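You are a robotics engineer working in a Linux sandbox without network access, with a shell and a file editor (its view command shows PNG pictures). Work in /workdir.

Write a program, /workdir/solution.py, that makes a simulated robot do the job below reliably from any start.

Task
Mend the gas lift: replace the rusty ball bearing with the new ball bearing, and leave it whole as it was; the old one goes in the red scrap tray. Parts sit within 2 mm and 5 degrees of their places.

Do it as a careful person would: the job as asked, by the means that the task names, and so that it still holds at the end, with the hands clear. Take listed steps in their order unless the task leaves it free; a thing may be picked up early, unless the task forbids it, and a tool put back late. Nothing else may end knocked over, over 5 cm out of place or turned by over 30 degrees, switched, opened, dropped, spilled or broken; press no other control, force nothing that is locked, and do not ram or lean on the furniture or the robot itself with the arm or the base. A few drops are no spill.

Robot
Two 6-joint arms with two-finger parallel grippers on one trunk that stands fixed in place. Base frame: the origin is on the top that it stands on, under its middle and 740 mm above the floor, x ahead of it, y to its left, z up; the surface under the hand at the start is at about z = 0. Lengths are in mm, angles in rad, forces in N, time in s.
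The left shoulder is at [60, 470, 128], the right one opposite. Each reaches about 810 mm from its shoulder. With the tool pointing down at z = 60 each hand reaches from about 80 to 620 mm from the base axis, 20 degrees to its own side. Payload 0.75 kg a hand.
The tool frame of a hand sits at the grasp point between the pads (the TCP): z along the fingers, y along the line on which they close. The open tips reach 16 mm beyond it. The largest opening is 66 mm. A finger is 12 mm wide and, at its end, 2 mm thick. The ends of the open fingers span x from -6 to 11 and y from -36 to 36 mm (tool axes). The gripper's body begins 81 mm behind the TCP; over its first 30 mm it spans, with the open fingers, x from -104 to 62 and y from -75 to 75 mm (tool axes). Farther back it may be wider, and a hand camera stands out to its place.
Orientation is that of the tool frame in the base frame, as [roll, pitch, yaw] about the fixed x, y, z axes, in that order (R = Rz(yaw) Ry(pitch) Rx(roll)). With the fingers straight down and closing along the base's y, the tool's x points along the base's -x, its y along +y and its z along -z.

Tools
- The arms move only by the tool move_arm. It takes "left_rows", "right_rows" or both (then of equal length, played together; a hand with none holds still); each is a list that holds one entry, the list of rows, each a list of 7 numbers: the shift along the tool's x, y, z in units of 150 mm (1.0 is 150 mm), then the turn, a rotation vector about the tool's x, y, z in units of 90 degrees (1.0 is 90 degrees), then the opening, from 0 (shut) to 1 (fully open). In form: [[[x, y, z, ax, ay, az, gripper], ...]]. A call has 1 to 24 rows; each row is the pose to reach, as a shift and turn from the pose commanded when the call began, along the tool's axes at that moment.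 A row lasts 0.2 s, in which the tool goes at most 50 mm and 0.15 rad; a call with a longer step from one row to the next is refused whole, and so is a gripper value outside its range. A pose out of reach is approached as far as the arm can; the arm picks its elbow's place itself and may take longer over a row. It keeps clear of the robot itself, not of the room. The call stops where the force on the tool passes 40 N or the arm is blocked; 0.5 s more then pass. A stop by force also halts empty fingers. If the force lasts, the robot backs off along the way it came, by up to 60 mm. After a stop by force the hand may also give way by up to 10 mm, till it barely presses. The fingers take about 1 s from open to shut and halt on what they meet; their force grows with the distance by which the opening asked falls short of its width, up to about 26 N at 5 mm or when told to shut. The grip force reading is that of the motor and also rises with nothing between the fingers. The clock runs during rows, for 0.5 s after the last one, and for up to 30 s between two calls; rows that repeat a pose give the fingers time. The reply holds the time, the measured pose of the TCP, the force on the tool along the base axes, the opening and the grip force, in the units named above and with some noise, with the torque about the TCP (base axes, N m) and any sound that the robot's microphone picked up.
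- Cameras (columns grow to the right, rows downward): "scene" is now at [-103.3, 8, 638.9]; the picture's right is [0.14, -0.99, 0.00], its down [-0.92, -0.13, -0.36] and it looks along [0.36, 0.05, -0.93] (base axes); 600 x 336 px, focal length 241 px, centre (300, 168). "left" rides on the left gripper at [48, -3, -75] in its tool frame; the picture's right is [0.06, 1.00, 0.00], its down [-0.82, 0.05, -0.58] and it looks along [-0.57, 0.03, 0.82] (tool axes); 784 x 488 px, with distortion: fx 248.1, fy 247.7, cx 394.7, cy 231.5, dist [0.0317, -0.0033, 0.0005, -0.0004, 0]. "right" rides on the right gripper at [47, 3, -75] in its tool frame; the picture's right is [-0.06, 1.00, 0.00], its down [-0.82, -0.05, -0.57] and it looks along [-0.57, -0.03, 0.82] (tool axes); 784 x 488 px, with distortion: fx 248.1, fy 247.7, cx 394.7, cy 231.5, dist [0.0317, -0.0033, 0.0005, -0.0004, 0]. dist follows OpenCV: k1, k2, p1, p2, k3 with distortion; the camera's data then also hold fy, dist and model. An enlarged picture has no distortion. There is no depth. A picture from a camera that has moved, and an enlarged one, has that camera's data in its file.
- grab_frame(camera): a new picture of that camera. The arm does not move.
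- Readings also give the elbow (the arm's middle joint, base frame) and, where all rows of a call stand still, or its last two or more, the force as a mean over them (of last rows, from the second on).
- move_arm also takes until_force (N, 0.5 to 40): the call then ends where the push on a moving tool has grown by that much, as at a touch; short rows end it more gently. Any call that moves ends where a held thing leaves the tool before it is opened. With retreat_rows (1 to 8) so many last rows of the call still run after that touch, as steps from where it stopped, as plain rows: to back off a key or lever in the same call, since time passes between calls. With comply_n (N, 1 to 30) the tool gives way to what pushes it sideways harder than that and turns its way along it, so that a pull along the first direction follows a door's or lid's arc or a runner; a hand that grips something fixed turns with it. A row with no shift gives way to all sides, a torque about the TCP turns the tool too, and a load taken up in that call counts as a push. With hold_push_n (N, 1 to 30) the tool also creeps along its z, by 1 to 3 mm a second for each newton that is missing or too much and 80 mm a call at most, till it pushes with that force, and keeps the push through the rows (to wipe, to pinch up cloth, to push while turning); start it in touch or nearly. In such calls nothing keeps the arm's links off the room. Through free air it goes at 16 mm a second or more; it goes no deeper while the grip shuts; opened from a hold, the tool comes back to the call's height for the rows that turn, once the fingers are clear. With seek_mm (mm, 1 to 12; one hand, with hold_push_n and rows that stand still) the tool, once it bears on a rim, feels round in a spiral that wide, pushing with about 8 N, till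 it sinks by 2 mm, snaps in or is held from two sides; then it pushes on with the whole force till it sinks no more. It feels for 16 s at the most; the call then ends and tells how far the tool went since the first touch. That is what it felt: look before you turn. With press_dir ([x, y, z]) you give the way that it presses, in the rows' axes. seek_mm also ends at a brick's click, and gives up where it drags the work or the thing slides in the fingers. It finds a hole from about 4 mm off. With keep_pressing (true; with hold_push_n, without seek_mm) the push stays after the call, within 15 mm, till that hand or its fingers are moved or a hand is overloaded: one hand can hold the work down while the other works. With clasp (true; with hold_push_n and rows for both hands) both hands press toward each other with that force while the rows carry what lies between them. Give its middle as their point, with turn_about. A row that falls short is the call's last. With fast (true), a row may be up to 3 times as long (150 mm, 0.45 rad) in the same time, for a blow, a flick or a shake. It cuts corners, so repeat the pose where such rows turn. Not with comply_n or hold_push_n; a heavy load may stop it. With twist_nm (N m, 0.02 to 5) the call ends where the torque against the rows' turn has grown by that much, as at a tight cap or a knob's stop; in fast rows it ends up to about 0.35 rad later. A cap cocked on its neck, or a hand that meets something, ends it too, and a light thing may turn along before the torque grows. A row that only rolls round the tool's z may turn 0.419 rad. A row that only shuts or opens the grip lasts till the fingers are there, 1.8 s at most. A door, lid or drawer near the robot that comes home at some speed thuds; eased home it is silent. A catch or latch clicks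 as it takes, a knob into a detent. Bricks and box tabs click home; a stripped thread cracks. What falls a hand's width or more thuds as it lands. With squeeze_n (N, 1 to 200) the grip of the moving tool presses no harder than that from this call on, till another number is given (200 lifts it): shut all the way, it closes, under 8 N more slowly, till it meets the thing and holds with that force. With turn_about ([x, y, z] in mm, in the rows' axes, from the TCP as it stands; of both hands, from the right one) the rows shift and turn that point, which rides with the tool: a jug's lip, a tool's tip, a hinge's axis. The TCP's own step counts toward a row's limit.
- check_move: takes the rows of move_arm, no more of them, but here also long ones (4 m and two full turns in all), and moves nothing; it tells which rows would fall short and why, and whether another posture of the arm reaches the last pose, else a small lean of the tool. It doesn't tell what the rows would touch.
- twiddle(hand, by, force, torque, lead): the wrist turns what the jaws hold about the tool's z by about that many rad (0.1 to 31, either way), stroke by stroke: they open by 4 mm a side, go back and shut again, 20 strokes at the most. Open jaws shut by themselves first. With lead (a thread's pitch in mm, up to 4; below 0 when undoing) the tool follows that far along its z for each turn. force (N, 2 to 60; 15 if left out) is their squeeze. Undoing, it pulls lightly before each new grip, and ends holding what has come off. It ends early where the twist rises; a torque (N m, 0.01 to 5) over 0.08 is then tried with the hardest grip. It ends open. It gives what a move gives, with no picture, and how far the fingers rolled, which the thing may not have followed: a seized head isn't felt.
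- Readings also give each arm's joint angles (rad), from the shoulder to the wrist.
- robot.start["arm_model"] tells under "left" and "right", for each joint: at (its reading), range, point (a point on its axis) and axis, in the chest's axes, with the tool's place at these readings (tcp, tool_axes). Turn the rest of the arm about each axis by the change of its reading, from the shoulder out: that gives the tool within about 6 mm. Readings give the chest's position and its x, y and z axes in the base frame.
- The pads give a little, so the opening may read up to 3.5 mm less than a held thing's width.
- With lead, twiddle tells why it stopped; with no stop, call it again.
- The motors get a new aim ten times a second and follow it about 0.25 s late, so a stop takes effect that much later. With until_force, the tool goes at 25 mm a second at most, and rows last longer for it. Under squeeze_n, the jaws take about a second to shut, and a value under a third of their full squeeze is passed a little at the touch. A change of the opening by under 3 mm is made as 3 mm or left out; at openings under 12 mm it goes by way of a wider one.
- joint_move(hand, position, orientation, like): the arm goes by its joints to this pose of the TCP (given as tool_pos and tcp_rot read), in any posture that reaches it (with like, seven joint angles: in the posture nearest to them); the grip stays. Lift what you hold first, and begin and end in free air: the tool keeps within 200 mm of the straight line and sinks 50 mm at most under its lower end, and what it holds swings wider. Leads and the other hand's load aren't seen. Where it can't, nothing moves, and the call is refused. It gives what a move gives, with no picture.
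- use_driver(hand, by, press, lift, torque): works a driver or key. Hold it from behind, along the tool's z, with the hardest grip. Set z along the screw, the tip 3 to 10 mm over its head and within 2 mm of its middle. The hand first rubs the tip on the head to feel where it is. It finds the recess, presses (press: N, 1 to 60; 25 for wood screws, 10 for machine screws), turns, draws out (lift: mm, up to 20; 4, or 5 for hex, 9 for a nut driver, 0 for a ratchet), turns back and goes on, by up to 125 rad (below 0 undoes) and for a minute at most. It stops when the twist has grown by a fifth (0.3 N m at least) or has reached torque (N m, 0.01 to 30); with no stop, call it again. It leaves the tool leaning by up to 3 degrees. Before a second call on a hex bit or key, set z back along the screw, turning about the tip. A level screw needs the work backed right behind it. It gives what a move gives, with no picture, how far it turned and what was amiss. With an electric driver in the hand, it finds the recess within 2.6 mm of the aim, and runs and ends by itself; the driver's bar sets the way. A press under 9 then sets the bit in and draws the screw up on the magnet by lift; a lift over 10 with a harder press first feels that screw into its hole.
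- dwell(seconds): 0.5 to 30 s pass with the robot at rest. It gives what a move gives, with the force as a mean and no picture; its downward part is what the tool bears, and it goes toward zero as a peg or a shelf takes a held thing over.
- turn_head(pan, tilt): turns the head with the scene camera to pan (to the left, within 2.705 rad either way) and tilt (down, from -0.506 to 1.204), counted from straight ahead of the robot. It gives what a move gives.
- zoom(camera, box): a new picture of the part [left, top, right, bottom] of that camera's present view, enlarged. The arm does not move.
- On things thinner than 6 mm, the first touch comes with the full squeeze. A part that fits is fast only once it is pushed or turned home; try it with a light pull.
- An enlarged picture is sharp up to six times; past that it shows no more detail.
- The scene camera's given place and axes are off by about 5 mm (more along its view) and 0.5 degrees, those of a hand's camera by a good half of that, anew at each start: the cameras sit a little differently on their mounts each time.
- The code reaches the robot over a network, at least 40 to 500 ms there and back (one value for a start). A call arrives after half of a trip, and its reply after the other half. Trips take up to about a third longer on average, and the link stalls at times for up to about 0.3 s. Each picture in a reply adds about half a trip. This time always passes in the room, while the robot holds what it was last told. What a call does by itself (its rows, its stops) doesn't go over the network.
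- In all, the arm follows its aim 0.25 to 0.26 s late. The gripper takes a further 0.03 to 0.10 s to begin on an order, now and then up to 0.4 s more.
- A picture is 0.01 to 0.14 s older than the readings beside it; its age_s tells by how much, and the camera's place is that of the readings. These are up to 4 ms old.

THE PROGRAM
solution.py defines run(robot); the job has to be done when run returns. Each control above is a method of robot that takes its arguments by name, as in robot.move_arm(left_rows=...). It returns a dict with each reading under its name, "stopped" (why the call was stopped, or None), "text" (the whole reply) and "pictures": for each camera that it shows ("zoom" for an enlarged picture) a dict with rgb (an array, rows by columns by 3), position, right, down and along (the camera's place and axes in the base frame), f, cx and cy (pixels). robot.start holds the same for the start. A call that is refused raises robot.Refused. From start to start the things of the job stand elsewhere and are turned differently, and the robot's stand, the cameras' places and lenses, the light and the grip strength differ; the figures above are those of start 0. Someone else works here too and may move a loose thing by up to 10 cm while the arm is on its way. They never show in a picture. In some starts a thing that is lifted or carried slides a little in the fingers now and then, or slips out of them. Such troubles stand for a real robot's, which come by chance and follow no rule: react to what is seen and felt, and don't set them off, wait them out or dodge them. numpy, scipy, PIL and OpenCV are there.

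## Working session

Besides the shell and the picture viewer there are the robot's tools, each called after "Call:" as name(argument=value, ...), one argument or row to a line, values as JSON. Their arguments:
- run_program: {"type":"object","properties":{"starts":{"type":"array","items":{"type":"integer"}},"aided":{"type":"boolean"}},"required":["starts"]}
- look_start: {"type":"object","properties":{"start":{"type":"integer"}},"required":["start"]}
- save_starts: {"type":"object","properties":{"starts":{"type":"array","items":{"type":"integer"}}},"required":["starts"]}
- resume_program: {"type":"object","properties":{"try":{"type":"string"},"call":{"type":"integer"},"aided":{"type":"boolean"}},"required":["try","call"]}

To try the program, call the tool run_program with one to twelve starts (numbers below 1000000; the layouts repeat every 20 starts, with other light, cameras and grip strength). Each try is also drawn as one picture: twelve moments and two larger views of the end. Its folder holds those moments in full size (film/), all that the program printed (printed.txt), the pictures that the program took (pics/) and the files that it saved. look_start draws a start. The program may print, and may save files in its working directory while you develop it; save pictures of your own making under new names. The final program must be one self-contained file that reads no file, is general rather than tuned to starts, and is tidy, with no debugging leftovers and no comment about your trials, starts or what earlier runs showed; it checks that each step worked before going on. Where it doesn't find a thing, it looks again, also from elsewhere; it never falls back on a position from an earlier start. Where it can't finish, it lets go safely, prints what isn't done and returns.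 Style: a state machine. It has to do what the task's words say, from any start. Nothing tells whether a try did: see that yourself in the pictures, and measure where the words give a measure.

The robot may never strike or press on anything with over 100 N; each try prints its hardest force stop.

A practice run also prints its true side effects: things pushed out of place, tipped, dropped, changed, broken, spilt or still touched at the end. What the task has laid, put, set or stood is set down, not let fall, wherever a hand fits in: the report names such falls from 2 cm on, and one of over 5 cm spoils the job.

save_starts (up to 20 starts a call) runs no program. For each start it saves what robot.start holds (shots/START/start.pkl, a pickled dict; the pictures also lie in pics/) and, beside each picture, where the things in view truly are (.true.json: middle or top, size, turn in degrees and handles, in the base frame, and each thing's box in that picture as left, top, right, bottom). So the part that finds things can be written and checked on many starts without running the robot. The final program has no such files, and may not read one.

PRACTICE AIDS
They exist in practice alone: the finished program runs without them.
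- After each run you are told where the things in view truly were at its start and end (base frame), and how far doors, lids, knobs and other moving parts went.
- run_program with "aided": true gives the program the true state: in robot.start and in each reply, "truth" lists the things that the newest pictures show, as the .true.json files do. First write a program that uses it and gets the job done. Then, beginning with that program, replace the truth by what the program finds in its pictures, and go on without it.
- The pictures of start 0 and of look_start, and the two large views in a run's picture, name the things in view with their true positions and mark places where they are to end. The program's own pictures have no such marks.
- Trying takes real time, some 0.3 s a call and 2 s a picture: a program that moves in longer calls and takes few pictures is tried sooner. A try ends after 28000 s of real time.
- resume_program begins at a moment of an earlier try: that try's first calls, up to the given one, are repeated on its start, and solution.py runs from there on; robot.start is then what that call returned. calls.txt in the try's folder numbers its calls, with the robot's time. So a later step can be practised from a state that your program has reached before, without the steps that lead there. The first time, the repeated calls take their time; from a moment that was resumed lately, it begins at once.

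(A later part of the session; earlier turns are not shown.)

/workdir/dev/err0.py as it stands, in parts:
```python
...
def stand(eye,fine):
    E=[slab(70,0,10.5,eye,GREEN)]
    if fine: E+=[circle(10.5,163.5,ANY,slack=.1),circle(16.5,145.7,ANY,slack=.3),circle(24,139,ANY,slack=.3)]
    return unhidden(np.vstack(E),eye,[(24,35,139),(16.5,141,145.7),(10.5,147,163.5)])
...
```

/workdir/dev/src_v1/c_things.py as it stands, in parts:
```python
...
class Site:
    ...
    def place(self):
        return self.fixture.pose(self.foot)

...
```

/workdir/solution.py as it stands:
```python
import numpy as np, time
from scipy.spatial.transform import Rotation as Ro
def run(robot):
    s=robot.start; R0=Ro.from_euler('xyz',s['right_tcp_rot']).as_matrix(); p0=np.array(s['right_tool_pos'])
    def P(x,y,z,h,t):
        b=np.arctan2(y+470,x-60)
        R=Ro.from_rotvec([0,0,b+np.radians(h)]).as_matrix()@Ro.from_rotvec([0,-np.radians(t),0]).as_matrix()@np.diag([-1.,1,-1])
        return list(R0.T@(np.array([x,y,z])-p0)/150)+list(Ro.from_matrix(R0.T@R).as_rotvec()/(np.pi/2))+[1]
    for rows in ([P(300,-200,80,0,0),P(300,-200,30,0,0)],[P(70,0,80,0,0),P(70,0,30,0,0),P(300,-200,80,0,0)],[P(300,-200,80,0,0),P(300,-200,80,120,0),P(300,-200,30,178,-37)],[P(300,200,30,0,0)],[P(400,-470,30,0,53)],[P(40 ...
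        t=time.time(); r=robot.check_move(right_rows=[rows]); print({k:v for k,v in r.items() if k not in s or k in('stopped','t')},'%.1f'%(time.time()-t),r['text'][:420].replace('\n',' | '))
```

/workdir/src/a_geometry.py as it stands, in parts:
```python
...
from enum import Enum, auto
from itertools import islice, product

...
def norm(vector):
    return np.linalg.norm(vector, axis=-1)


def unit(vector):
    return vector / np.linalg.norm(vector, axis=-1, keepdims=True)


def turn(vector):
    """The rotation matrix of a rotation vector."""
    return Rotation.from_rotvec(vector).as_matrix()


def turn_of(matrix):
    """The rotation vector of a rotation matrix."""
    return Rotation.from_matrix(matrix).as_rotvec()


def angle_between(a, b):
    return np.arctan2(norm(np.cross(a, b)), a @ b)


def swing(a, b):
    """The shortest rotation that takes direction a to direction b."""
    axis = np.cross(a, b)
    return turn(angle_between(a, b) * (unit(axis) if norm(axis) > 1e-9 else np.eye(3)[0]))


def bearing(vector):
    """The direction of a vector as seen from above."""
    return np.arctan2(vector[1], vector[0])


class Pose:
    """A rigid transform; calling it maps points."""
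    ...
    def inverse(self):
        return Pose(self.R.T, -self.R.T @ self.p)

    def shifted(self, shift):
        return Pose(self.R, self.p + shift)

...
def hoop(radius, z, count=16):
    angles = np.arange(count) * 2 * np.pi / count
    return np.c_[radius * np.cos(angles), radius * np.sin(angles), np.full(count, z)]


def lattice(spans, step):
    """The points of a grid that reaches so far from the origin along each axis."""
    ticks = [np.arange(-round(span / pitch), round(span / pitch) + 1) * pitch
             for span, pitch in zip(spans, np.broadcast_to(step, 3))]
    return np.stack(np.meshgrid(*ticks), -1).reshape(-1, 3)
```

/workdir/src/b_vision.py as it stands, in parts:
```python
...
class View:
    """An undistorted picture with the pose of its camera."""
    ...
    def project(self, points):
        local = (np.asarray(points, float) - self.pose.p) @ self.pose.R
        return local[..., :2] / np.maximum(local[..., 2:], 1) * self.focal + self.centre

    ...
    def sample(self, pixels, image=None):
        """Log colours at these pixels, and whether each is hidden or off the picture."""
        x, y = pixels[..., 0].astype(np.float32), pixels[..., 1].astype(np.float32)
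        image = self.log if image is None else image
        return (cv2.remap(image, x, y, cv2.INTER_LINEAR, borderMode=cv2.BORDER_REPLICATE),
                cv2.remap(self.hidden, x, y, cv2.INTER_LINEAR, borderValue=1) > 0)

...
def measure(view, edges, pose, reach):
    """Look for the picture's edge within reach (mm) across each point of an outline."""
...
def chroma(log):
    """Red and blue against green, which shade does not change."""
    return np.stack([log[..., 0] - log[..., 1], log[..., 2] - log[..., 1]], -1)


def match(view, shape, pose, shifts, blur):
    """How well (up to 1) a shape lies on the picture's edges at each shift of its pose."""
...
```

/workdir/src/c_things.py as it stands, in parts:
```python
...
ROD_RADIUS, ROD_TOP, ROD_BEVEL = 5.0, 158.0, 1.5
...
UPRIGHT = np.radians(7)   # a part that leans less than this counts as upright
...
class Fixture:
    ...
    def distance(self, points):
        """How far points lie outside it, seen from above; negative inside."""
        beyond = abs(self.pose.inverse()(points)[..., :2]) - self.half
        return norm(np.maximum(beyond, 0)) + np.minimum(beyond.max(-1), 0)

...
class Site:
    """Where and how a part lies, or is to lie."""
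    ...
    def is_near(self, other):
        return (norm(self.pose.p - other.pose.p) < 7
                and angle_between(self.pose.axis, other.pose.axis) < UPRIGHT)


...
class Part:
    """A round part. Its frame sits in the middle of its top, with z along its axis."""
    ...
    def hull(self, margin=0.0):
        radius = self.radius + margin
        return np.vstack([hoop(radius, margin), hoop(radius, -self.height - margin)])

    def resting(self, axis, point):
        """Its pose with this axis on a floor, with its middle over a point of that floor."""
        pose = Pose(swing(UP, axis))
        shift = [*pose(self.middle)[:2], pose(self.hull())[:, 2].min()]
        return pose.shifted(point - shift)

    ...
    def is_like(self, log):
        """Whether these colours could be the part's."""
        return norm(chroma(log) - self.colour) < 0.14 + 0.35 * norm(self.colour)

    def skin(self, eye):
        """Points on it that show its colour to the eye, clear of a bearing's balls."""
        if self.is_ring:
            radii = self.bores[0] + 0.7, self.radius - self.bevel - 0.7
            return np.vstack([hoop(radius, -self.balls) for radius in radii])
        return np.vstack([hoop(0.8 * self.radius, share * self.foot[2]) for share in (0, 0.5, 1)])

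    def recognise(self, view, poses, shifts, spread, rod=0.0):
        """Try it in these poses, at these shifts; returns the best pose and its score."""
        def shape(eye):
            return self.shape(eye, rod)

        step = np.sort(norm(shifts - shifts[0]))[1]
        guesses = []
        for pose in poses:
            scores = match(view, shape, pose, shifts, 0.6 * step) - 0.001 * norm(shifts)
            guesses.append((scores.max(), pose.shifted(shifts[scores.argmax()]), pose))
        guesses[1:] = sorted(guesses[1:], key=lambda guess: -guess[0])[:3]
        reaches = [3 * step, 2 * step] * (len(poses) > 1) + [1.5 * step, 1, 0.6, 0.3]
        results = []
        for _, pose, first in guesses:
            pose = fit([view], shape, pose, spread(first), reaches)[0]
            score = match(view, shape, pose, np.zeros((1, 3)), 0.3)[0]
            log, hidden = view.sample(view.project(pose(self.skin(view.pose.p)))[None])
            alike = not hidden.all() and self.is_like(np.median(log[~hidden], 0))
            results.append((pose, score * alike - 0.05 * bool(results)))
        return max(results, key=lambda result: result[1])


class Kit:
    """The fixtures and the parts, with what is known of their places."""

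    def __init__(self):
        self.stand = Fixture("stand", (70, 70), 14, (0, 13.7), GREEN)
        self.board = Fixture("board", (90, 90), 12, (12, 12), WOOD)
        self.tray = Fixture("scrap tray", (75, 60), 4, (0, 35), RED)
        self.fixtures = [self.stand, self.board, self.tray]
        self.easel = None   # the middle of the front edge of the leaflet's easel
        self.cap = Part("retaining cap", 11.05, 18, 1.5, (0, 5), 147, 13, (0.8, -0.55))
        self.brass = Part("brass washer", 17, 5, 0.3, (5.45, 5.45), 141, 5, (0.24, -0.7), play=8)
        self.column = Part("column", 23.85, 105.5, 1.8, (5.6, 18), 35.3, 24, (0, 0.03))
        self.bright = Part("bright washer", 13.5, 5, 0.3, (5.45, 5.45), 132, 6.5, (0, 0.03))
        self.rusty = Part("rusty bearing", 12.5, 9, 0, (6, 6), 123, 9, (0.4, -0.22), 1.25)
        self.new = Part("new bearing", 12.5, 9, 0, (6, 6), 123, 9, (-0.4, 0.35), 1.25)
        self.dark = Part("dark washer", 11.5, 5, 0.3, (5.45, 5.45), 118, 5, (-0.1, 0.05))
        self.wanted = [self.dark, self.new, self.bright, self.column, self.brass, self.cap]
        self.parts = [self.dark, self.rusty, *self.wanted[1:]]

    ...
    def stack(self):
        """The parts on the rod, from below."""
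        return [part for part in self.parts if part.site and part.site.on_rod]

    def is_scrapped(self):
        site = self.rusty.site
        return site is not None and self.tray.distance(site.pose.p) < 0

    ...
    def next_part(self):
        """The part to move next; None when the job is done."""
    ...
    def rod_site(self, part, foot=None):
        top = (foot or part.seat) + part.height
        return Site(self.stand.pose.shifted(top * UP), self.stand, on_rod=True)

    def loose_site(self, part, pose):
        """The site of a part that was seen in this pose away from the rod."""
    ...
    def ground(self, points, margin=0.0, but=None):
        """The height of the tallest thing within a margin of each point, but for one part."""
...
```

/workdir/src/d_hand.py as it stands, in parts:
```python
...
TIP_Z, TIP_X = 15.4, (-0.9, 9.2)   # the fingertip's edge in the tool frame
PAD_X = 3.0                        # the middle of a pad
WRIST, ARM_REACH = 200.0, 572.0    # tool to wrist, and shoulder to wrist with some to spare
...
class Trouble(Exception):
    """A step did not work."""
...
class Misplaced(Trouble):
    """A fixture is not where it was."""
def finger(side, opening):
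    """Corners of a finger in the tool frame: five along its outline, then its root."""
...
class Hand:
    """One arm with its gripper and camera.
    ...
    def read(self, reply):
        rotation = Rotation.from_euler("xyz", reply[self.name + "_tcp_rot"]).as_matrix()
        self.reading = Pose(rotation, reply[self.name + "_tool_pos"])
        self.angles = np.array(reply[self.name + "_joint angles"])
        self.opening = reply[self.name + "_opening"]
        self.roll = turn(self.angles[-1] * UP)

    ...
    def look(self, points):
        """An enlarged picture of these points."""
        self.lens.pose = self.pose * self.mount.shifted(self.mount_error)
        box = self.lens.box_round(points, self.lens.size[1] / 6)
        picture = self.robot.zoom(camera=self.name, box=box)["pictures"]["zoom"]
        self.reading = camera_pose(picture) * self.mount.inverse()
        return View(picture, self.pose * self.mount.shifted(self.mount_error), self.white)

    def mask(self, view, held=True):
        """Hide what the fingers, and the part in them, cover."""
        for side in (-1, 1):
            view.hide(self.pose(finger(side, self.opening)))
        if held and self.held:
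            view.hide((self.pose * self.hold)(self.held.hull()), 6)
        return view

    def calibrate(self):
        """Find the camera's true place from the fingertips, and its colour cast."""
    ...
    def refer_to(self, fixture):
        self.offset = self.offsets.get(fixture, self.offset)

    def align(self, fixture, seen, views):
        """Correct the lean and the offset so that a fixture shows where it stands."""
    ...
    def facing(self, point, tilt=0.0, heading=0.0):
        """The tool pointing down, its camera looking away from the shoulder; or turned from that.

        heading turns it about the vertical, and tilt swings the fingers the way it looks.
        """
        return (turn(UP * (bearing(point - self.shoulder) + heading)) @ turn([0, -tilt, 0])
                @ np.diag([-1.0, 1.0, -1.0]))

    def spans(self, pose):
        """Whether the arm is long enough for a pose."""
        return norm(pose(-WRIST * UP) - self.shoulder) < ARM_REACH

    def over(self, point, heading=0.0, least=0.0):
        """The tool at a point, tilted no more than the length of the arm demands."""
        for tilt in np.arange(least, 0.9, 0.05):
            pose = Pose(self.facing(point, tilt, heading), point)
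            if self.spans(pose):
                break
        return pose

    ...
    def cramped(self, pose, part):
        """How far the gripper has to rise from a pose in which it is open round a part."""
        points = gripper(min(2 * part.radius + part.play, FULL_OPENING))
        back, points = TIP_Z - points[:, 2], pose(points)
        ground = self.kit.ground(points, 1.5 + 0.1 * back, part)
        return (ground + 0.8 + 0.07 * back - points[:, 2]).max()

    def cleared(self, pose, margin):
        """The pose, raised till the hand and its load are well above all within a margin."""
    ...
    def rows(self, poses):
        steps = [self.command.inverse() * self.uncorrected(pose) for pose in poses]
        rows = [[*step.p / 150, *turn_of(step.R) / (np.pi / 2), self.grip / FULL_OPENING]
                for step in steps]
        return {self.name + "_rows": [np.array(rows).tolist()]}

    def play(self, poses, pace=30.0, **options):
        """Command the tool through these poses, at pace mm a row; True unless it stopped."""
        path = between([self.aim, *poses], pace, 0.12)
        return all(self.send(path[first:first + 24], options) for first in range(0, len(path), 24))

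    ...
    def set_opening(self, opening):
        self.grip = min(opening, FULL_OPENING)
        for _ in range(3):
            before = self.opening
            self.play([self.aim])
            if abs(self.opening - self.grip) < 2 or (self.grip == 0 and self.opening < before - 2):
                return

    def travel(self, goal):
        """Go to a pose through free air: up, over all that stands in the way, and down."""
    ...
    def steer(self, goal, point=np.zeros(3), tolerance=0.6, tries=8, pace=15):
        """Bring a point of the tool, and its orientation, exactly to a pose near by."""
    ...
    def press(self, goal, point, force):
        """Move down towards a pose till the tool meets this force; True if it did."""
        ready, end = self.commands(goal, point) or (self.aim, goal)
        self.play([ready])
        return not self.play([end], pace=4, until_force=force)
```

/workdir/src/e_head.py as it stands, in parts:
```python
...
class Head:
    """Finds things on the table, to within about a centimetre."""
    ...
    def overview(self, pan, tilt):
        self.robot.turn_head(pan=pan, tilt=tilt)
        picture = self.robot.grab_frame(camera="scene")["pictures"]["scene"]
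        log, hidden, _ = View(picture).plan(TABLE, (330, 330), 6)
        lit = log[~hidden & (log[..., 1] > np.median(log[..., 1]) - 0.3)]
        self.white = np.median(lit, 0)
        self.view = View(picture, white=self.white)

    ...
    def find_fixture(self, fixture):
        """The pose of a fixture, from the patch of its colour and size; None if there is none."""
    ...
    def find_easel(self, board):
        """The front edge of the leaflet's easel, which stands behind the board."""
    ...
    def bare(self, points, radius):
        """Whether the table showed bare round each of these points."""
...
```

```bash
cd /workdir && python3 - <<'E'
def sub(f,a,b):
    s=open(f).read(); assert s.count(a)==1,(f,a,s.count(a)); open(f,'w').write(s.replace(a,b))
f='src/c_things.py'
s=open(f).read(); i=s.index('    def recognise('); j=s.index('class Kit:')
s=s[:i]+'''    def recognise(self, view, poses, shifts, spread, rod=0.0):
        """Try it in these poses at these shifts; returns the pose found and its score.

        The first pose is the likely one, and may be adjusted by the spread only.
        """
        def shape(eye):
            return self.shape(eye, rod)

        step = np.sort(norm(shifts - shifts[0]))[1]
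        guesses = []
        for pose in poses:
            scores = match(view, shape, pose, shifts, 0.6 * step)
            scores -= 0.04 * norm(shifts) / norm(shifts).max()
            guesses.append((scores.max(), pose.shifted(shifts[scores.argmax()])))
        results = [(fit([view], shape, guesses[0][1], spread, [2 * step, 0.6, 0.3])[0], 0)]
        for _, pose in sorted(guesses[1:], key=lambda guess: -guess[0])[:4]:
            reaches = [3 * step, 2 * step, step, 0.6, 0.3]
            results.append((fit([view], shape, pose, [0.2] * 3 + [4] * 3, reaches)[0], 0.05))
        return max(((pose, self.score(view, pose, shape) - doubt) for pose, doubt in results),
                   key=lambda result: result[1])

    def score(self, view, pose, shape):
        log, hidden = view.sample(view.project(pose(self.skin()))[None])
        if hidden.all() or not self.is_like(np.median(log[~hidden], 0)):
            return 0.0
        return match(view, shape, pose, np.zeros((1, 3)), 0.3)[0]

    def spots(self, view, middle, half):
        """Places on the table, the likeliest first, where the picture may show it."""
        step = self.radius / 8
        level = 6 + min(self.height, self.radius)
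        log, hidden, grid = view.plan(middle + level * UP, half, step)
        dark = log[..., 1] < np.percentile(log[..., 1], 75) - 0.7
        like = self.is_like(log) & ~hidden
        if norm(self.colour) < 0.1:
            like &= dark != self.is_ring
        inner, outer = (cv2.GaussianBlur(like.astype(np.float32), (0, 0), size) for size in (4, 12))
        scores = inner - outer
        if self.is_ring and (inner > 0.2).any():
            scores[inner > 0.2] += match(view, self.shape, Pose(p=middle + level * UP),
                                         grid[inner > 0.2] - middle - level * UP, 0.6 * step)
        peaks = (scores > 0.2) & (scores == cv2.dilate(scores, np.ones((21, 21))))
        return grid[peaks][np.argsort(-scores[peaks])] * [1, 1, 0]


'''+s[j:]
open(f,'w').write(s)
sub(f,'def skin(self, eye):\n        """Points on it that show its colour to the eye,','def skin(self):\n        """Points that show its colour,')
E
cat > src/f_plan.py <<'E'
# ---------------------------------------------------------------- planning a move

HOVER = 45.0                         # the gap under the hand, or under its load, for a first look
PLAIN_TILTS = np.radians([-12, 34])  # of the tool, at which its camera sees a fixture well
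ALL_TILTS = np.radians([-42, 72])


def tilt_of(pose):
    """By how much a tool's fingers are swung the way that its camera looks."""
    return np.arctan2(-pose.R[2, 0], -pose.R[2, 2])


def wrapped(angle):
    return (angle + np.pi) % (2 * np.pi) - np.pi


class Planner:
    """Chooses grasps, and sites to put parts on, that are clear and within reach."""

    def __init__(self, kit, head, hands):
        self.kit, self.head, self.hands = kit, head, hands

    def nearest_first(self, point):
        return sorted(self.hands, key=lambda hand: norm(point - hand.shoulder))

    def plan(self, part):
        """A hand, its pose in the part's frame, and the site to put the part on; or None."""
        goal, hands = self.kit.goal(part), self.nearest_first(part.site.pose.p)
        hands = hands[:1] if part.site.on_rod else hands
        direct = [(hand, [goal]) for hand in hands if goal and hand is self.finisher(part)]
        for hand, sites in direct + [(hand, self.parking(hand, part)) for hand in hands]:
            grasps = self.grasps(hand, part)
            for site in sites:
                for tool in list(grasps):
                    if self.can_place(hand, part, tool.inverse() * part.site.pose, site):
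                        if hand.reaches([tool.shifted(HOVER * UP), tool]):
                            return hand, part.site.pose.inverse() * tool, site
                        grasps.remove(tool)
        return None

    def finisher(self, part):
        """The hand that puts a part where it finally belongs."""
        fixture = self.kit.tray if part is self.kit.rusty else self.kit.stand
        return self.nearest_first(fixture.pose.p)[0]

    def grasps(self, hand, part):
        """The clear poses in which a hand can take a part, the most natural first."""
        site, axis = part.site, part.site.pose.axis
        along = bearing(axis) - bearing(site.pose.p - hand.shoulder)
        if norm(axis[:2]) < 1e-3:
            turns = [(heading, site.lean / 2) for heading in np.radians(np.arange(-165, 166, 15))]
        else:
            turns = [(wrapped(along), site.lean), (wrapped(along + np.pi), -site.lean)]
        depth = part.depth if site.on_rod else min(part.depth, part.height)
        anchor = -depth / 2 * UP
        if site.lean > UPRIGHT:
            anchor = part.foot * (0.38 if axis[2] > -0.5 else 0.62)
        options = []
        for (heading, righting), tilt in product(turns, np.radians(np.arange(-40, 51, 5))):
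            R = hand.facing(site.pose.p, tilt, heading)
            pad = [PAD_X + part.is_ring * np.clip(7 * np.sin(tilt), -2, 3), 0, TIP_Z - depth / 2]
            tool = Pose(R, site.pose(anchor) - R @ pad)
            if abs(heading) < 2.9 and hand.spans(tool.shifted((HOVER + depth) * UP)):
                rise = max(hand.cramped(tool, part), 0)
                cost = max(1.3 * abs(tilt), abs(tilt + righting)) + 0.3 * abs(heading)
                if rise < 1.2 + depth / 4:
                    options.append((cost - 0.01 * tilt, tool.shifted(rise * UP)))
        return [tool for _, tool in sorted(options, key=lambda option: option[0])]

    def parking(self, hand, part):
        """Free sites where a part can wait: on the board, else on the table, else lying."""
        kit = self.kit
        shoulders = np.array([hand.shoulder, self.finisher(part).shoulder])
        if part is not kit.column:
            points = kit.board.pose(lattice((65, 65, 0), 5) + kit.board.floor * UP)
            free = ((kit.ground(points, part.radius + 18, part) <= kit.board.floor + 3)
                    & (kit.ground(points, part.radius + 80, part) < 100) & (norm(points) > 125))
            reach = norm(points[:, None] - shoulders).max(1)
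            for point in points[free][np.argsort(reach[free])][:60]:
                yield Site(part.resting(UP, point), kit.board)
        points = hand.shoulder * [1, 1, 0] + lattice((440, 440, 0), 20)
        reach = norm((points - hand.shoulder)[:, :2])
        points = points[(reach > 210) & (reach < 430) & (norm(points) > 150) & (points[:, 0] > 0)]
        points = points[(kit.ground(points, part.radius + 45, part) == 0)
                        & (kit.board.distance(points) > 110) & self.head.bare(points, 40)]
        points = points[np.argsort(norm(points - kit.stand.pose.p))]
        for point in points:
            yield Site(part.resting(UP, point))
        if not part.is_ring:
            for point in points[kit.ground(points, 160, part) < 40]:
                yield Site(part.resting(unit((point - hand.shoulder) * [1, 1, 0]), point))

    def placing_pose(self, hand, hold, site):
        """The tool's pose that puts a part, held so, on a site."""
        R = hand.facing(site.pose.p)
        R = swing(R @ hold.axis, site.pose.axis) @ R
        return Pose(R, site.pose.p - R @ hold.p)

    def can_place(self, hand, part, hold, site):
        tool = self.placing_pose(hand, hold, site)
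        low, high = PLAIN_TILTS if site.fixture else ALL_TILTS
        hover = tool.shifted((self.threading(part, site) + HOVER) * UP)
        return (low < tilt_of(tool) < high and hand.spans(hover)
                and hand.cramped(tool, part) < 2 and hand.reaches([hover, tool]))

    @staticmethod
    def threading(part, site):
        """How far a part slides down the rod to a site."""
        return ROD_TOP - part.seat if site.on_rod else 0

    def viewing_pose(self, hand, part, site):
        """A pose from which a hand sees a part well, and one end of a lying one."""
        point = site.pose(part.middle)
        point[2] = site.pose(part.hull())[:, 2].max() + HOVER + TIP_Z
        heading, tilt, away = 0.0, 0.0, point - hand.shoulder
        if not part.is_ring and abs(site.pose.axis[2]) < 0.8:
            along = site.pose.axis * [1, 1, 0] * np.sign(site.pose.axis[:2] @ away[:2])
            point -= along * part.height / 2
            heading, tilt = wrapped(bearing(along) - bearing(point - hand.shoulder)), 0.25
        point[:2] *= max(1, (TRUNK - 15) / norm(point[:2]))
        return hand.cleared(hand.over(point, heading, tilt), 15)


E
cat > src/g_job.py <<'E'
# ---------------------------------------------------------------- the job

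GOOD, POOR = 0.6, 0.42            # scores at which a part is clearly, and just, recognised
TILE = np.array([70.0, 130.0])    # half the patch of table that one picture of a search covers
MOST_TROUBLES, MOST_STEPS = 20, 400


class State(Enum):
    SURVEY = auto()
    NEXT = auto()
    APPROACH = auto()
    GRASP = auto()
    LIFT = auto()
    CARRY = auto()
    SET_DOWN = auto()
    INSPECT = auto()
    SEARCH = auto()
    RECOVER = auto()
    FINISH = auto()
    GIVE_UP = auto()
    END = auto()


class Job:
    """The state machine. Each state is a method that returns the next one."""

    def __init__(self, robot):
        self.robot = robot
        self.kit = Kit()
        self.head = Head(robot)
        self.hands = [Hand(robot, name, self.kit) for name in ("right", "left")]
        self.planner = Planner(self.kit, self.head, self.hands)
        self.hand = self.hands[0]   # the hand at work; the other one rests
        self.resting = True         # whether that one rests too
        self.part = None            # the part being dealt with
        self.grip = None            # the tool's pose for taking it, in its frame
        self.target = None          # the site it is going to
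        self.last_place = None      # where it was last known to be
        self.leads = None           # the sites that a search still proposes
        self.surveyed = False       # whether the fixtures' places can be trusted
        self.rechecked = []         # the parts that were looked at again at the end
        self.troubles = []          # the states that went wrong, and how

    def run(self):
        state, steps = State.SURVEY, 0
        while state is not State.END:
            steps += 1
            if steps > MOST_STEPS or len(self.troubles) > MOST_TROUBLES:
                state = State.GIVE_UP
            try:
                state = getattr(self, state.name.lower())()
            except (Trouble, self.robot.Refused) as trouble:
                print(f"Trouble in {state.name}: {trouble}")
                self.troubles.append((state, trouble))
                state = State.END if state is State.GIVE_UP else State.RECOVER

    # ---- states

    def survey(self):
        """Calibrate the hands' cameras, and find the fixtures with the head."""
        kit = self.kit
        self.rest()
        for hand in self.hands:
            if not hand.offsets and not any(hand.calibrate() for _ in range(2)):
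                print(f"The {hand.name} camera does not make out its fingertips.")
        missing = list(kit.fixtures)
        for pan, tilt in HEAD_POSES:
            self.head.overview(pan, tilt)
            missing = [fixture for fixture in missing if not self.place_fixture(fixture)]
            if not missing:
                break
        else:
            raise Misplaced(f"the {missing[0].name} is nowhere to be seen")
        if pan:
            self.head.overview(*HEAD_POSES[0])
        if kit.easel is None:
            kit.easel = self.head.find_easel(kit.board)
            self.last_place = kit.board.pose.p
            for part in kit.parts:
                part.site = None if part is kit.new else kit.rod_site(part)
        self.surveyed = True
        return State.NEXT

    def next(self):
        """Decide which part to move, with which hand, and where to."""
        if not self.surveyed:
            return State.SURVEY
        lost = [part for part in self.kit.parts if part.site is None]
        self.part = lost[0] if lost else self.kit.next_part()
        if lost:
            return State.SEARCH
        if self.part is None:
            return State.FINISH
        plan = self.planner.plan(self.part)
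        if plan is None:
            raise Trouble(f"there is no way to move the {self.part.name}")
        hand, self.grip, self.target = plan
        self.take_over(hand)
        return State.APPROACH

    def approach(self):
        """Hover over the part and make sure that it lies as planned."""
        hand, part, planned = self.hand, self.part, self.part.site
        hand.refer_to(planned.fixture)
        hand.grip = min(2 * part.radius + part.play, FULL_OPENING)
        hand.travel(self.grasp_pose(planned.pose, HOVER))
        site = self.locate(planned, thorough=False)
        if site is None:
            raise Trouble(f"the {part.name} is not where it was")
        part.site = site
        tool = site.pose * Pose(planned.pose.R.T @ swing(site.pose.axis, planned.pose.axis)
                                @ site.pose.R).inverse() * self.grip
        self.grip = site.pose.inverse() * tool
        return State.GRASP if site.is_near(planned) and hand.cramped(tool, part) < 1 else State.NEXT

    def grasp(self):
        """Look again from close by, go down round the part and close the fingers."""
        hand, part, site = self.hand, self.part, self.part.site
        hand.steer(self.grasp_pose(site.pose, 8), tolerance=1.5)
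        view = hand.mask(hand.look(site.pose(part.hull(6))))
        turning, sinking = 0.05 if site.lean else 1e-4, 0.5 if site.fixture else 2
        seen, score = part.recognise(view, [site.pose], lattice((4, 4, 0), 0.5),
                                     [turning] * 3 + [1, 1, sinking], self.rod_above(site.pose))
        if score < POOR:
            raise Trouble(f"the {part.name} is no longer there")
        tool = self.grasp_pose(seen)
        hand.steer(tool.shifted(3 * UP), tolerance=0.8)
        hand.steer(tool, tolerance=0.8, tries=2)
        hand.set_opening(0)
        if abs(hand.opening - 2 * part.radius + 1) > 3.5:
            raise Trouble(f"the fingers missed the {part.name}")
        hold = hand.pose.inverse() * seen
        hand.held, hand.hold = part, hold.shifted([0, -hold.p[1], 0])
        part.site = None
        return State.LIFT

    def lift(self):
        """Raise the part straight up, off the rod if it is on it."""
        hand, part, kit = self.hand, self.part, self.kit
        self.measure_hold()
        start, foot = hand.pose, hand.pose(self.in_tool(part.foot))
        on_rod = norm((foot - kit.stand.pose.p)[:2]) < 12 and foot[2] < ROD_TOP + 8
        if on_rod and part is kit.column:
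            site = kit.rod_site(part)
            self.slide(site, [z for z in (60, 85, 100) if z > foot[2]], part.middle)
            self.sight(site)
            self.measure_hold()
            self.slide(site, [z for z in (100, 112, 124, 136, 150, 170) if z > foot[2]], part.foot)
        else:
            rise = ROD_TOP + 12 - foot[2] if on_rod else 20
            for height in np.linspace(0, rise, int(rise / 15) + 2)[1:]:
                hand.steer(start.shifted(height * UP), tolerance=1.5, tries=2)
        return State.CARRY

    def carry(self):
        site = self.target
        self.hand.refer_to(site.fixture)
        self.hand.travel(self.placing_pose(site, self.planner.threading(self.part, site) + HOVER))
        return State.SET_DOWN

    def set_down(self):
        """Lower the part till it bears, and only then let go."""
        hand, part, site = self.hand, self.part, self.target
        self.measure_hold()
        if site.fixture and not self.sight(site)[1]:
            raise Misplaced(f"the {site.fixture.name} is not where it was")
        if site.on_rod:
            self.thread(site)
        else:
            hand.steer(self.placing_pose(site, 10 if site.fixture else 20), tolerance=2)
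        gap = self.lower(site)
        if site.on_rod and part is self.kit.cap:
            self.snap_on(site, gap)
        elif site.on_rod and gap > 3:
            raise Trouble(f"the {part.name} does not go down the rod")
        hand.held, part.site, part.fallen = None, site, site.lean > UPRIGHT
        hand.set_opening(2 * part.radius + 12)
        hand.rise(part.depth + 25)
        return State.INSPECT

    def inspect(self):
        """Look at the part from above and note how it lies, or that it is not there."""
        part, thorough = self.part, self.part.fallen or self.leads is not None
        for _ in range(3):
            assumed = part.site
            self.take_over(self.viewer(assumed))
            self.hand.refer_to(assumed.fixture)
            self.hand.grip = FULL_OPENING
            self.hand.travel(self.planner.viewing_pose(self.hand, part, assumed))
            self.last_place, part.site = assumed.pose.p, self.locate(assumed, thorough)
            if part.site is None:
                return State.NEXT
            if part.site.is_near(assumed):
                break
        self.leads = None
        return State.NEXT

    def search(self):
        """Propose the next site where the lost part may be."""
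        self.leads = self.leads or self.find_leads(self.last_place)
        self.part.site = next(self.leads, None)
        if self.part.site is None:
            self.leads = None
            raise Trouble(f"the {self.part.name} is nowhere to be seen")
        return State.INSPECT

    def recover(self):
        """Get clear after a trouble, and find out how things stand."""
        hand, part = self.hand, self.part
        state, trouble = self.troubles[-1]
        if [state for state, _ in self.troubles[-3:]] == [State.SEARCH] * 3:
            return State.GIVE_UP
        self.surveyed &= not isinstance(trouble, Misplaced)
        if isinstance(trouble, Dropped):
            hand.held, part.fallen, self.last_place = None, True, hand.pose.p
            self.robot.dwell(seconds=2)
        if hand.held:
            sites = self.planner.parking(hand, part)
            self.target = next((site for site in sites
                                if (self.surveyed or not site.fixture)
                                and self.planner.can_place(hand, part, hand.hold, site)), None)
            return State.LIFT if self.target else State.GIVE_UP
        if not self.resting:
            hand.set_opening(max(hand.grip, 2 * part.radius + part.play))
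            hand.rise(max(30, 150 - hand.pose.p[2]))
        if self.surveyed and state is State.INSPECT and not part.site.on_rod:
            part.site = None
        return State.INSPECT if self.surveyed and part and part.site else State.NEXT

    def finish(self):
        """Take the hands away, and see that the old bearing and the cap are still in place."""
        self.rest()
        for part in (self.kit.rusty, self.kit.cap):
            view = self.head.look(part.site.pose(part.hull(25)))
            _, score = part.recognise(view, [part.site.pose], lattice((15, 15, 0), 1),
                                      [1e-4] * 3 + [2] * 3)
            if score < POOR and part not in self.rechecked:
                self.part = part
                self.rechecked.append(part)
                return State.INSPECT
        print("Done: the new bearing is in, the gas lift is whole, the rusty one is in the tray.")
        return State.END

    def give_up(self):
        """Say what is not done, set down what is held, and take the hand away."""
        hand, kit = self.hand, self.kit
        missing = [part.name for part in kit.wanted if part not in kit.stack() or part.fallen]
        if missing:
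            print("Not done: not in place on the gas lift: " + ", ".join(missing) + ".")
        if not kit.is_scrapped():
            print("Not done: the rusty bearing is not in the scrap tray.")
        if hand.held:
            hand.play([hand.aim.shifted(-hand.aim.p[2] * UP)], pace=5, until_force=10)
            hand.held = None
        if not self.resting:
            hand.set_opening(FULL_OPENING)
            hand.rise(max(30, 150 - hand.pose.p[2]))
            self.rest()
        return State.END

    # ---- moving

    def take_over(self, hand):
        if hand is not self.hand:
            self.rest()
        self.hand, self.resting = hand, False

    def rest(self):
        hand = self.hand
        if not self.resting:
            hand.grip = FULL_OPENING
            hand.travel(hand.over(hand.shoulder + [240, 0, 180]))
            self.resting = True

    def viewer(self, site):
        """The hand at work if it can look down on a site, else the nearest."""
        if not site.on_rod and tilt_of(self.hand.over(site.pose.p + 80 * UP)) < PLAIN_TILTS[1]:
            return self.hand
        return self.planner.nearest_first(site.pose.p)[0]

    def in_tool(self, point):
        """A point of the held part, in the tool frame."""
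        return self.hand.hold(point)

    def grasp_pose(self, pose, gap=None):
        """The tool's pose for taking the part from a pose, or with the fingertips a gap above it."""
        tool = pose * self.grip
        if gap is None:
            return tool
        tips = tool(finger(1, 0)[1:4])[:, 2].min()
        return tool.shifted((pose(self.part.hull())[:, 2].max() + gap - tips) * UP)

    def placing_pose(self, site, gap):
        return self.planner.placing_pose(self.hand, self.hand.hold, site).shifted(gap * UP)

    def slide(self, site, heights, point):
        """Take the part's foot through these heights, keeping a point of it on the rod's axis."""
        for height in heights:
            self.hand.steer(self.placing_pose(site, height - self.part.seat), self.in_tool(point),
                            tries=3)

    def thread(self, site):
        """Centre the part just over the tip of the rod; guide the column over the washers too."""
        hand, part = self.hand, self.part
        self.slide(site, [ROD_TOP + 5], part.foot)
        if not self.measure_hold():
            raise Trouble(f"the {part.name} does not show in the fingers")
        self.sight(site)
        hand.steer(self.placing_pose(site, ROD_TOP + 3 - part.seat), self.in_tool(part.foot))
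        if part is self.kit.column:
            self.slide(site, [142, 120, 100, 80], part.middle)
            self.slide(site, [62], np.zeros(3))

    def gap(self, site):
        """How far the held part is above a site."""
        return self.hand.pose(self.hand.hold.p)[2] - site.pose.p[2]

    def lower(self, site):
        """Lower the part till it bears; returns how far above its site it then is."""
        point, gap = self.in_tool(self.part.middle), np.inf
        for force in (6, 9, 12, 12):
            beyond = 10 if site.fixture else 25
            self.hand.press(self.placing_pose(site, -beyond), point, force)
            gap, before = self.gap(site), gap
            if (site.fixture and gap < 1.2) or (before - gap < 0.8 and not site.on_rod):
                break
        return gap

    def snap_on(self, site, gap):
        """Push the cap home."""
        if gap < ROD_TOP - self.part.seat - 2:
            for force in (28, 34):
                self.hand.press(self.placing_pose(site, -22), self.in_tool(self.part.foot), force)
                if "snap" in self.hand.heard or self.gap(site) < -2:
                    return
        raise Trouble("the cap does not snap on")

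    # ---- looking

    def place_fixture(self, fixture):
        """Find a fixture with the head; what lies on it has moved with it."""
        pose = self.head.find_fixture(fixture)
        if pose is None:
            return False
        for part in self.kit.parts:
            if part.site and part.site.fixture is fixture:
                part.site.pose = pose * fixture.pose.inverse() * part.site.pose
        for hand in self.hands:
            hand.offsets.pop(fixture, None)
        fixture.pose = pose
        return True

    def sight(self, site):
        """Align the hand with a site's fixture; returns a close picture, and whether it worked."""
        hand, kit, fixture = self.hand, self.kit, site.fixture
        share = 0
        if fixture:
            wide = hand.mask(hand.look(fixture.pose(fixture.corners(30))))
            if fixture in hand.offsets:
                pose, share = fit([wide], fixture.shape, fixture.pose,
                                  [0.02, 0.02, 0.04, 10, 10, 5], [30, 20, 10, 4, 2])
            if share < 0.7:
                guesses = [fixture.pose.shifted(shift) for shift in lattice((30, 30, 0), 15)]
                pose, share = best_fit([wide], fixture.shape, guesses, [0.07] * 3 + [20] * 3,
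                                       [25, 15, 8, 4, 2])
            if share > 0.6:
                hand.align(fixture, pose, [wide])
        detail = site.pose(self.part.hull(6 if site.on_rod else 28))
        if site.on_rod:
            rings = [hoop(kit.stack()[-1].radius + 6, z) for z in (120, ROD_TOP + 8)]
            detail = np.vstack([fixture.pose(np.vstack(rings)), detail[detail[:, 2] > 120]])
        close = hand.mask(hand.look(detail))
        if site.on_rod and share > 0.6:
            pose, _ = fit([wide, close], kit.stand_shape, fixture.pose, [0.006] * 3 + [2] * 3,
                          [2, 1.2, 0.8, 0.5])
            hand.align(fixture, pose, [close])
        return close, share > 0.6

    def rod_above(self, pose):
        """How far the rod stands out of the part in this pose."""
        return (ROD_TOP - pose.p[2]) * (norm((pose.p - self.kit.stand.pose.p)[:2]) < 5)

    def locate(self, site, thorough):
        """Look for the part at a site, or near it; returns where it truly is, or None."""
        part, kit = self.part, self.kit
        view, aligned = self.sight(site)
        if site.on_rod and not aligned:
            raise Misplaced("the stand is not where it was")
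        step, score = part.radius / 12, 0
        if not thorough:
            turning = 0.1 if site.lean else 1e-4
            shifts = lattice((12, 12, 0 if aligned else 8), (step / 1.5, step / 1.5, 4))
            pose, score = part.recognise(view, [site.pose],
                                         lattice((1.5, 1.5, 3), 0.5) if site.on_rod else shifts,
                                         [turning] * 3 + [1, 1, 2], self.rod_above(site.pose))
        if score < GOOD:
            found = self.along_rod(view) if site.on_rod else self.near(view, site.pose(part.middle), 26)
            pose, score = found if not score or found[1] > score + 0.05 else (pose, score)
        if score < POOR:
            return None
        if site.on_rod:
            seated = kit.rod_site(part)
            if abs(pose.p[2] - seated.pose.p[2]) < 3 and angle_between(pose.axis, UP) < UPRIGHT:
                return seated
            part.fallen = True
            return Site(pose, kit.stand, on_rod=True)
        found = kit.loose_site(part, pose)
        if not aligned:
            self.hand.offset = self.hand.offset + (found.pose.p[2] - pose.p[2]) * UP
        return found

    def along_rod(self, view):
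        """Recognise the part anywhere between its seat and the tip of the rod."""
        part = self.part
        half = (ROD_TOP - part.seat) / 2
        pose = self.kit.rod_site(part, part.seat + half).pose
        axes = [UP] + [axis for lean in (0.15, 0.3) * part.is_ring
                       for axis in hoop(np.sin(lean), np.cos(lean), 8)]
        return part.recognise(view, [Pose(swing(UP, axis), pose.p) for axis in axes],
                              lattice((3, 3, half + 4), (0.75, 0.75, 1.5)), [1e-4] * 3 + [1, 1, 2])

    def near(self, view, point, span):
        """Recognise the part lying in any way within a span of a point."""
        part, point = self.part, point * [1, 1, 0]
        floors = self.kit.ground(point + lattice((span, span, 0), 4), 0, part)
        top = floors[floors < 25].max(initial=0)
        step = part.radius / 9
        poses = [part.resting(axis, point + top / 2 * UP) for axis in part.axes()]
        return part.recognise(view, poses, lattice((span, span, top / 2 + 4), (step, step, 6)),
                              [1e-4] * 3 + [2, 2, 4])

    def measure_hold(self):
        """Measure how the part lies in the fingers; False if it does not show."""
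        hand, part = self.hand, self.part
        rod = self.rod_above(hand.pose * hand.hold)
        view = hand.mask(hand.look((hand.pose * hand.hold)(part.hull(8))), held=False)
        view.pose = hand.pose.inverse() * view.pose
        spread = [0.02, 0.04, 0.01, 1, 1, 1]
        hold, score = part.recognise(view, [hand.hold], lattice((3, 1, 4), 0.5), spread, rod)
        if score < GOOD:
            pad = Pose(p=[PAD_X, 0, TIP_Z - part.depth / 2])
            poses = [pad * Pose(turn([0, angle, 0])) * pad.inverse() * hand.hold
                     for angle in (0, -0.15, 0.15, -0.3, 0.3, -0.45, 0.45)]
            found = part.recognise(view, poses, lattice((8, 1, 10), 1), spread, rod)
            hold, score = found if found[1] > score + 0.05 else (hold, score)
        if score > POOR:
            hand.hold = hold
        return score > POOR

    def find_leads(self, place):
        """Sites where the lost part may be: on the rod, in the head's view, in the hands' view."""
        part, kit = self.part, self.kit
        on_tip = kit.rod_site(part, ROD_TOP)
        by_the_rod = norm((place - on_tip.pose.p)[:2]) < 60
        if by_the_rod:
            yield on_tip
        tiles = TABLE + lattice((*4 * TILE, 0), (*2 * TILE, 1))
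        tiles = tiles[np.argsort(norm((tiles - place)[:, :2]))]
        half = TILE + max(2 * part.radius, part.height / 2)
        for by_hand, tile in product((False, True), tiles):
            view = self.view_of(tile, half, by_hand)
            if view is None:
                continue
            spots = part.spots(view, tile, half)
            found = [self.near(view, spot, part.height / 3 + 8)
                     for spot in spots[kit.ground(spots, 0) < 25][:3]]
            for pose, score in sorted(found, key=lambda result: -result[1]):
                if score > POOR:
                    yield kit.loose_site(part, pose)
        if not by_the_rod and part.fallen:
            yield on_tip

    def view_of(self, middle, half, by_hand):
        """A picture of a patch of the table; None if the hand cannot get over it."""
        corners = middle + lattice((*half, 0), (*half, 1))
        if not by_hand:
            self.rest()
            return self.head.look(corners)
        hand = self.planner.nearest_first(middle)[0]
        point = middle + 230 * UP - 50 * unit((middle - hand.shoulder) * [1, 1, 0])
        point[:2] *= max(1, (TRUNK + 20) / norm(point[:2]))
        pose = hand.cleared(hand.over(point), 40)
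        if not hand.reaches([pose]):
            return None
        self.take_over(hand)
        hand.grip = FULL_OPENING
        hand.travel(pose)
        return hand.mask(hand.look(corners))


def run(robot):
    Job(robot).run()
E
rm src/f_job.py
sed -i 's/^PAD_X = 3.0 /PAD_X = 3.5 /; s/from itertools import islice, product/from itertools import product/' src/*.py
cat > dev/debug.py <<'E'

# ================= development logging =================
import pickle as _pk, time as _tm, traceback as _tb
np.set_printoptions(precision=2,suppress=True,linewidth=200)
_L=[]; _V=[]; _ctx={'job':None,'truth':None,'quiet':0}
def _pp(P): return (P.R,P.p) if P is not None else None
_vinit=View.__init__
def _vi(self,picture,pose=None,white=0.0):
    _vinit(self,picture,pose,white); self.n=len(_V)
    j=_ctx['job']; h=j.hand if j else None
    _V.append(dict(jpg=cv2.imencode('.png',picture['rgb'])[1],f=picture['f'],cx=picture['cx'],cy=picture['cy'],pose=_pp(self.pose),truth=_ctx['truth'],
        tool=_pp(h.pose) if h else None,opening=h.opening if h else None,held=h.held.name if h and h.held else None,hold=_pp(h.hold) if h else None,
        white=np.array(white),hand=h.name if h else None,cam=_ctx.get('cam'),state=_ctx.get('state'),part=j.part.name if j and j.part else None,
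        fixtures=[_pp(f.pose) for f in j.kit.fixtures]+[_pp(j.kit.easel)] if j else None,
        sites={p.name:(_pp(p.site.pose),p.site.on_rod) for p in j.kit.parts if p.site} if j else None))
View.__init__=_vi
def _log(views,shape,pose,out,share,name,reach,**k):
    ov=[]
    for v in views:
        E=shape(out.inverse()(v.pose.p)); m=measure(v,E,out,reach); ov.append((v.n,v.project(out(E[:,:3])),m['visible'],m['trust'],m['shift'],_pp(v.pose)))
    _L.append(dict(name=name,ov=ov,pose0=_pp(pose),pose=_pp(out),share=share,state=_ctx.get('state'),**k))
    print('   fit#%d'%(len(_L)-1),name,[v.n for v in views],'share %.2f'%share,'moved',out.p-pose.p,np.degrees(turn_of(swing(pose.axis,out.axis)) if k else turn_of(out.R@pose.R.T)),'at',out.p,*(['lean %.0f'%np.degrees(angle_between(out.axis,UP)),'n',k['n'],'col',chroma(k['colour'])] if k else []))
def _name(shape): return getattr(getattr(shape,'__self__',None),'name',shape.__name__)
def _quiet(f,*a):
    _ctx['quiet']+=1
    try: return f(*a)
    finally: _ctx['quiet']-=1
_fit,_best,_rec=fit,best_fit,Part.recognise
def fit(views,shape,pose,spread,reaches):
    out,share=_fit(views,shape,pose,spread,reaches)
    if not _ctx['quiet']: _log(views,shape,pose,out,share,_name(shape),reaches[-1])
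    return out,share
def best_fit(views,shape,poses,spread,reaches):
    out,share=_quiet(_best,views,shape,poses,spread,reaches)
    _log(views,shape,poses[len(poses)//2],out,share,_name(shape)+'*',reaches[-1]); return out,share
def _r(self,view,poses,shifts,spread,rod=0.0):
    out,score=_quiet(_rec,self,view,poses,shifts,spread,rod)
    c,h=view.sample(view.project(out(self.skin()))[None]); c=np.median(c[~h],0) if (~h).any() else np.zeros(3)
    _log([view],lambda e:self.shape(e,rod),poses[0],out,score,'P:'+self.name.split()[0],0.5,n=len(poses),colour=c); return out,score
Part.recognise=_r
_plan=Planner.plan
def _p(self,part):
    t=_tm.process_time(); r=_plan(self,part)
    if r:
        h,g,s=r; T=part.site.pose*g
        print('   PLAN',h.name,'tilt %.0f'%np.degrees(tilt_of(T)),'heading %.0f'%np.degrees(wrapped(bearing(np.cross(T.R[:,1],UP))-bearing(T.p-h.shoulder))),'from',part.site.pose.p,'lean %.0f'%np.degrees(part.site.lean),'to',s.pose.p,'lean %.0f'%np.degrees(s.lean),s.fixture and s.fixture.name,'cpu %.1f'%(_tm.process_time()-t))
    return r
Planner.plan=_p
_gap=Job.gap
def _g(self,site):
    g=_gap(self,site); print('   gap %.1f'%g,(self.hand.pose(self.in_tool(self.part.middle))-site.pose(self.part.middle))[:2]); return g
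Job.gap=_g
_steer=Hand.steer
def _s(self,goal,point=np.zeros(3),**k):
    _steer(self,goal,point,**k); print('   miss',goal(point)-self.pose(point),k.get('tries',8))
Hand.steer=_s
class _Robot:
    def __init__(s,r): s.r=r; s.start=r.start; s.Refused=r.Refused; s.n=0
    def __getattr__(s,k):
        def call(**kw):
            _ctx['cam']=kw.get('camera'); s.n+=1
            rep=getattr(s.r,k)(**kw)
            if 'truth' in rep and rep['pictures']: _ctx['truth']=rep['truth']
            if k=='check_move' and 'short' in rep['text']: print('  %d mv check'%s.n,rep['text'][:110])
            if k=='move_arm':
                n='left' if 'left_rows' in kw else 'right'; rows=kw[n+'_rows'][0]; snd=[l for l in rep['text'].split('\n') if 'sound' in l.lower() or 'heard' in l.lower()]
                print('  %d mv'%s.n,n[0],len(rows),np.array(rows[-1][:3])*150,{a:b for a,b in kw.items() if 'rows' not in a} or '','->',rep[n+'_tool_pos'],'F',rep[n+'_force'],'o',rep[n+'_opening'],(rep['stopped'] or '')[17:70],*snd)
            return rep
        return call
def _wrap(name):
    f=getattr(Job,name)
    def g(self):
        _ctx['job']=self; _ctx['state']=name
        print('==',name,self.part.name.split()[0] if self.part else '-', 'call',self.robot.n)
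        out=f(self)
        if _ctx['truth'] and self.part and name in('inspect','search'):
            for t in _ctx['truth']:
                if self.part.name.split()[0] in t['name']: print('   TRUTH',t['name'],t['centre'],t['tilt'],t['foot_top_z'])
        return out
    setattr(Job,name,g)
try: _scenario()
except NameError: pass
for _st in State:
    if hasattr(Job,_st.name.lower()): _wrap(_st.name.lower())
_run=run
def run(robot):
    t=_tm.time()
    import sys,io
    out=sys.stdout; log=open('log.txt','w')
    class Tee:
        def write(s,x): log.write(x); log.flush(); buf.append(x)
        def flush(s): pass
    buf=[]; sys.stdout=Tee()
    try: _run(_Robot(robot))
    except Exception: print(_tb.format_exc())
    finally:
        sys.stdout=out
        _pk.dump((_L,_V),open('log.pkl','wb'))
        print('\n'.join([l[:200] for l in ''.join(buf).split('\n') if l and not l.startswith(('  ','=='))][-6:]),'real %.0f s'%(_tm.time()-t))
E
cat > build.sh <<'E'
#!/bin/bash
# build.sh [clean | SCENARIO_FILE]
cd /workdir; cat src/*.py > solution.py
if [ "$1" != clean ]; then [ -n "$1" ] && cat "$1" >> solution.py; cat dev/debug.py >> solution.py; fi
python3 -c "import ast;ast.parse(open('solution.py').read())"
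E
cat > dev/sum.py <<'E'
import sys,re,glob,numpy as np
def vec(t): return [np.array(x.split(),float) for x in re.findall(r'\[([-\d\. e+]+)\]',t)]
for d in sorted(glob.glob(f'/workdir/runs/{sys.argv[1]}*'),key=lambda d:int(d.split('start')[1])):
    out=[];st='';gap=None
    for l in open(d+'/log.txt'):
        l=re.sub(' +',' ',l.rstrip()) if l.startswith('  ') else '!'+l.rstrip()
        if l.startswith('!=='):
            if gap and abs(float(gap.split()[1]))>3.2: out.append(f"{st}{gap}")
            gap=None; w=l.split(); st=f"{w[1]}/{w[2][:6]}@{w[-1]}"; continue
        if l.startswith(' fit#'):
            sh=float(re.search(r'share (\S+)',l)[1]); v=vec(l.split('moved')[1]); s=f"{st} {l[4:].split(' at ')[0].replace('share ','')}"
            if ' P:' in l:
                hold=st.startswith(('lift','set_down'))
                if st.startswith('search'): continue
                if sh<.55 or (hold and (np.linalg.norm(v[0])>2 or np.linalg.norm(v[1])>4)) or (st.startswith('grasp') and np.linalg.norm(v[0])>3): out.append(s+(' col '+l.split(' col ')[1] if sh<=0 else ''))
            elif 'survey' not in st and (sh<.65 or np.linalg.norm(v[0])>(3 if 'stand_shape' in l else 35)): out.append(s)
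        elif l.startswith(' miss'):
            if np.linalg.norm(vec(l)[0][:2])>2 and l.split()[-1] not in'12': out.append(f"{st}{l}")
        elif l.startswith(' gap'): gap=l
        elif l.startswith(' PLAN'):
            w=l.split()
            if abs(float(w[3]))>33 or abs(float(w[5]))>20 or len(re.findall('lean 0',l))<2: out.append(f"{st}{l}")
        elif l.startswith(' TRUTH') and st.startswith('search'): out.append(f"{st}{l}")
        elif 'heard' in l and not re.search('heard: (pop|click|snap)$',l): out.append(f"{st} {l.split()[0]} {l[l.index('heard'):]}")
        elif l.startswith('!') and len(l)>1 and 'Traceback' not in l and 'Done' not in l: out.append(f"{st} {l[1:].replace('<run_path>.','')[:150]}")
    n=int(sys.argv[2]) if len(sys.argv)>2 else 14
    print('##',d.split('/')[-1],st,len(out)); print(''.join('  '+o+'\n' for o in out[:n]),end='')
E
./build.sh; python3 -m pyflakes solution.py 2>&1 | head
```

```text
python3.13: No module named pyflakes
```

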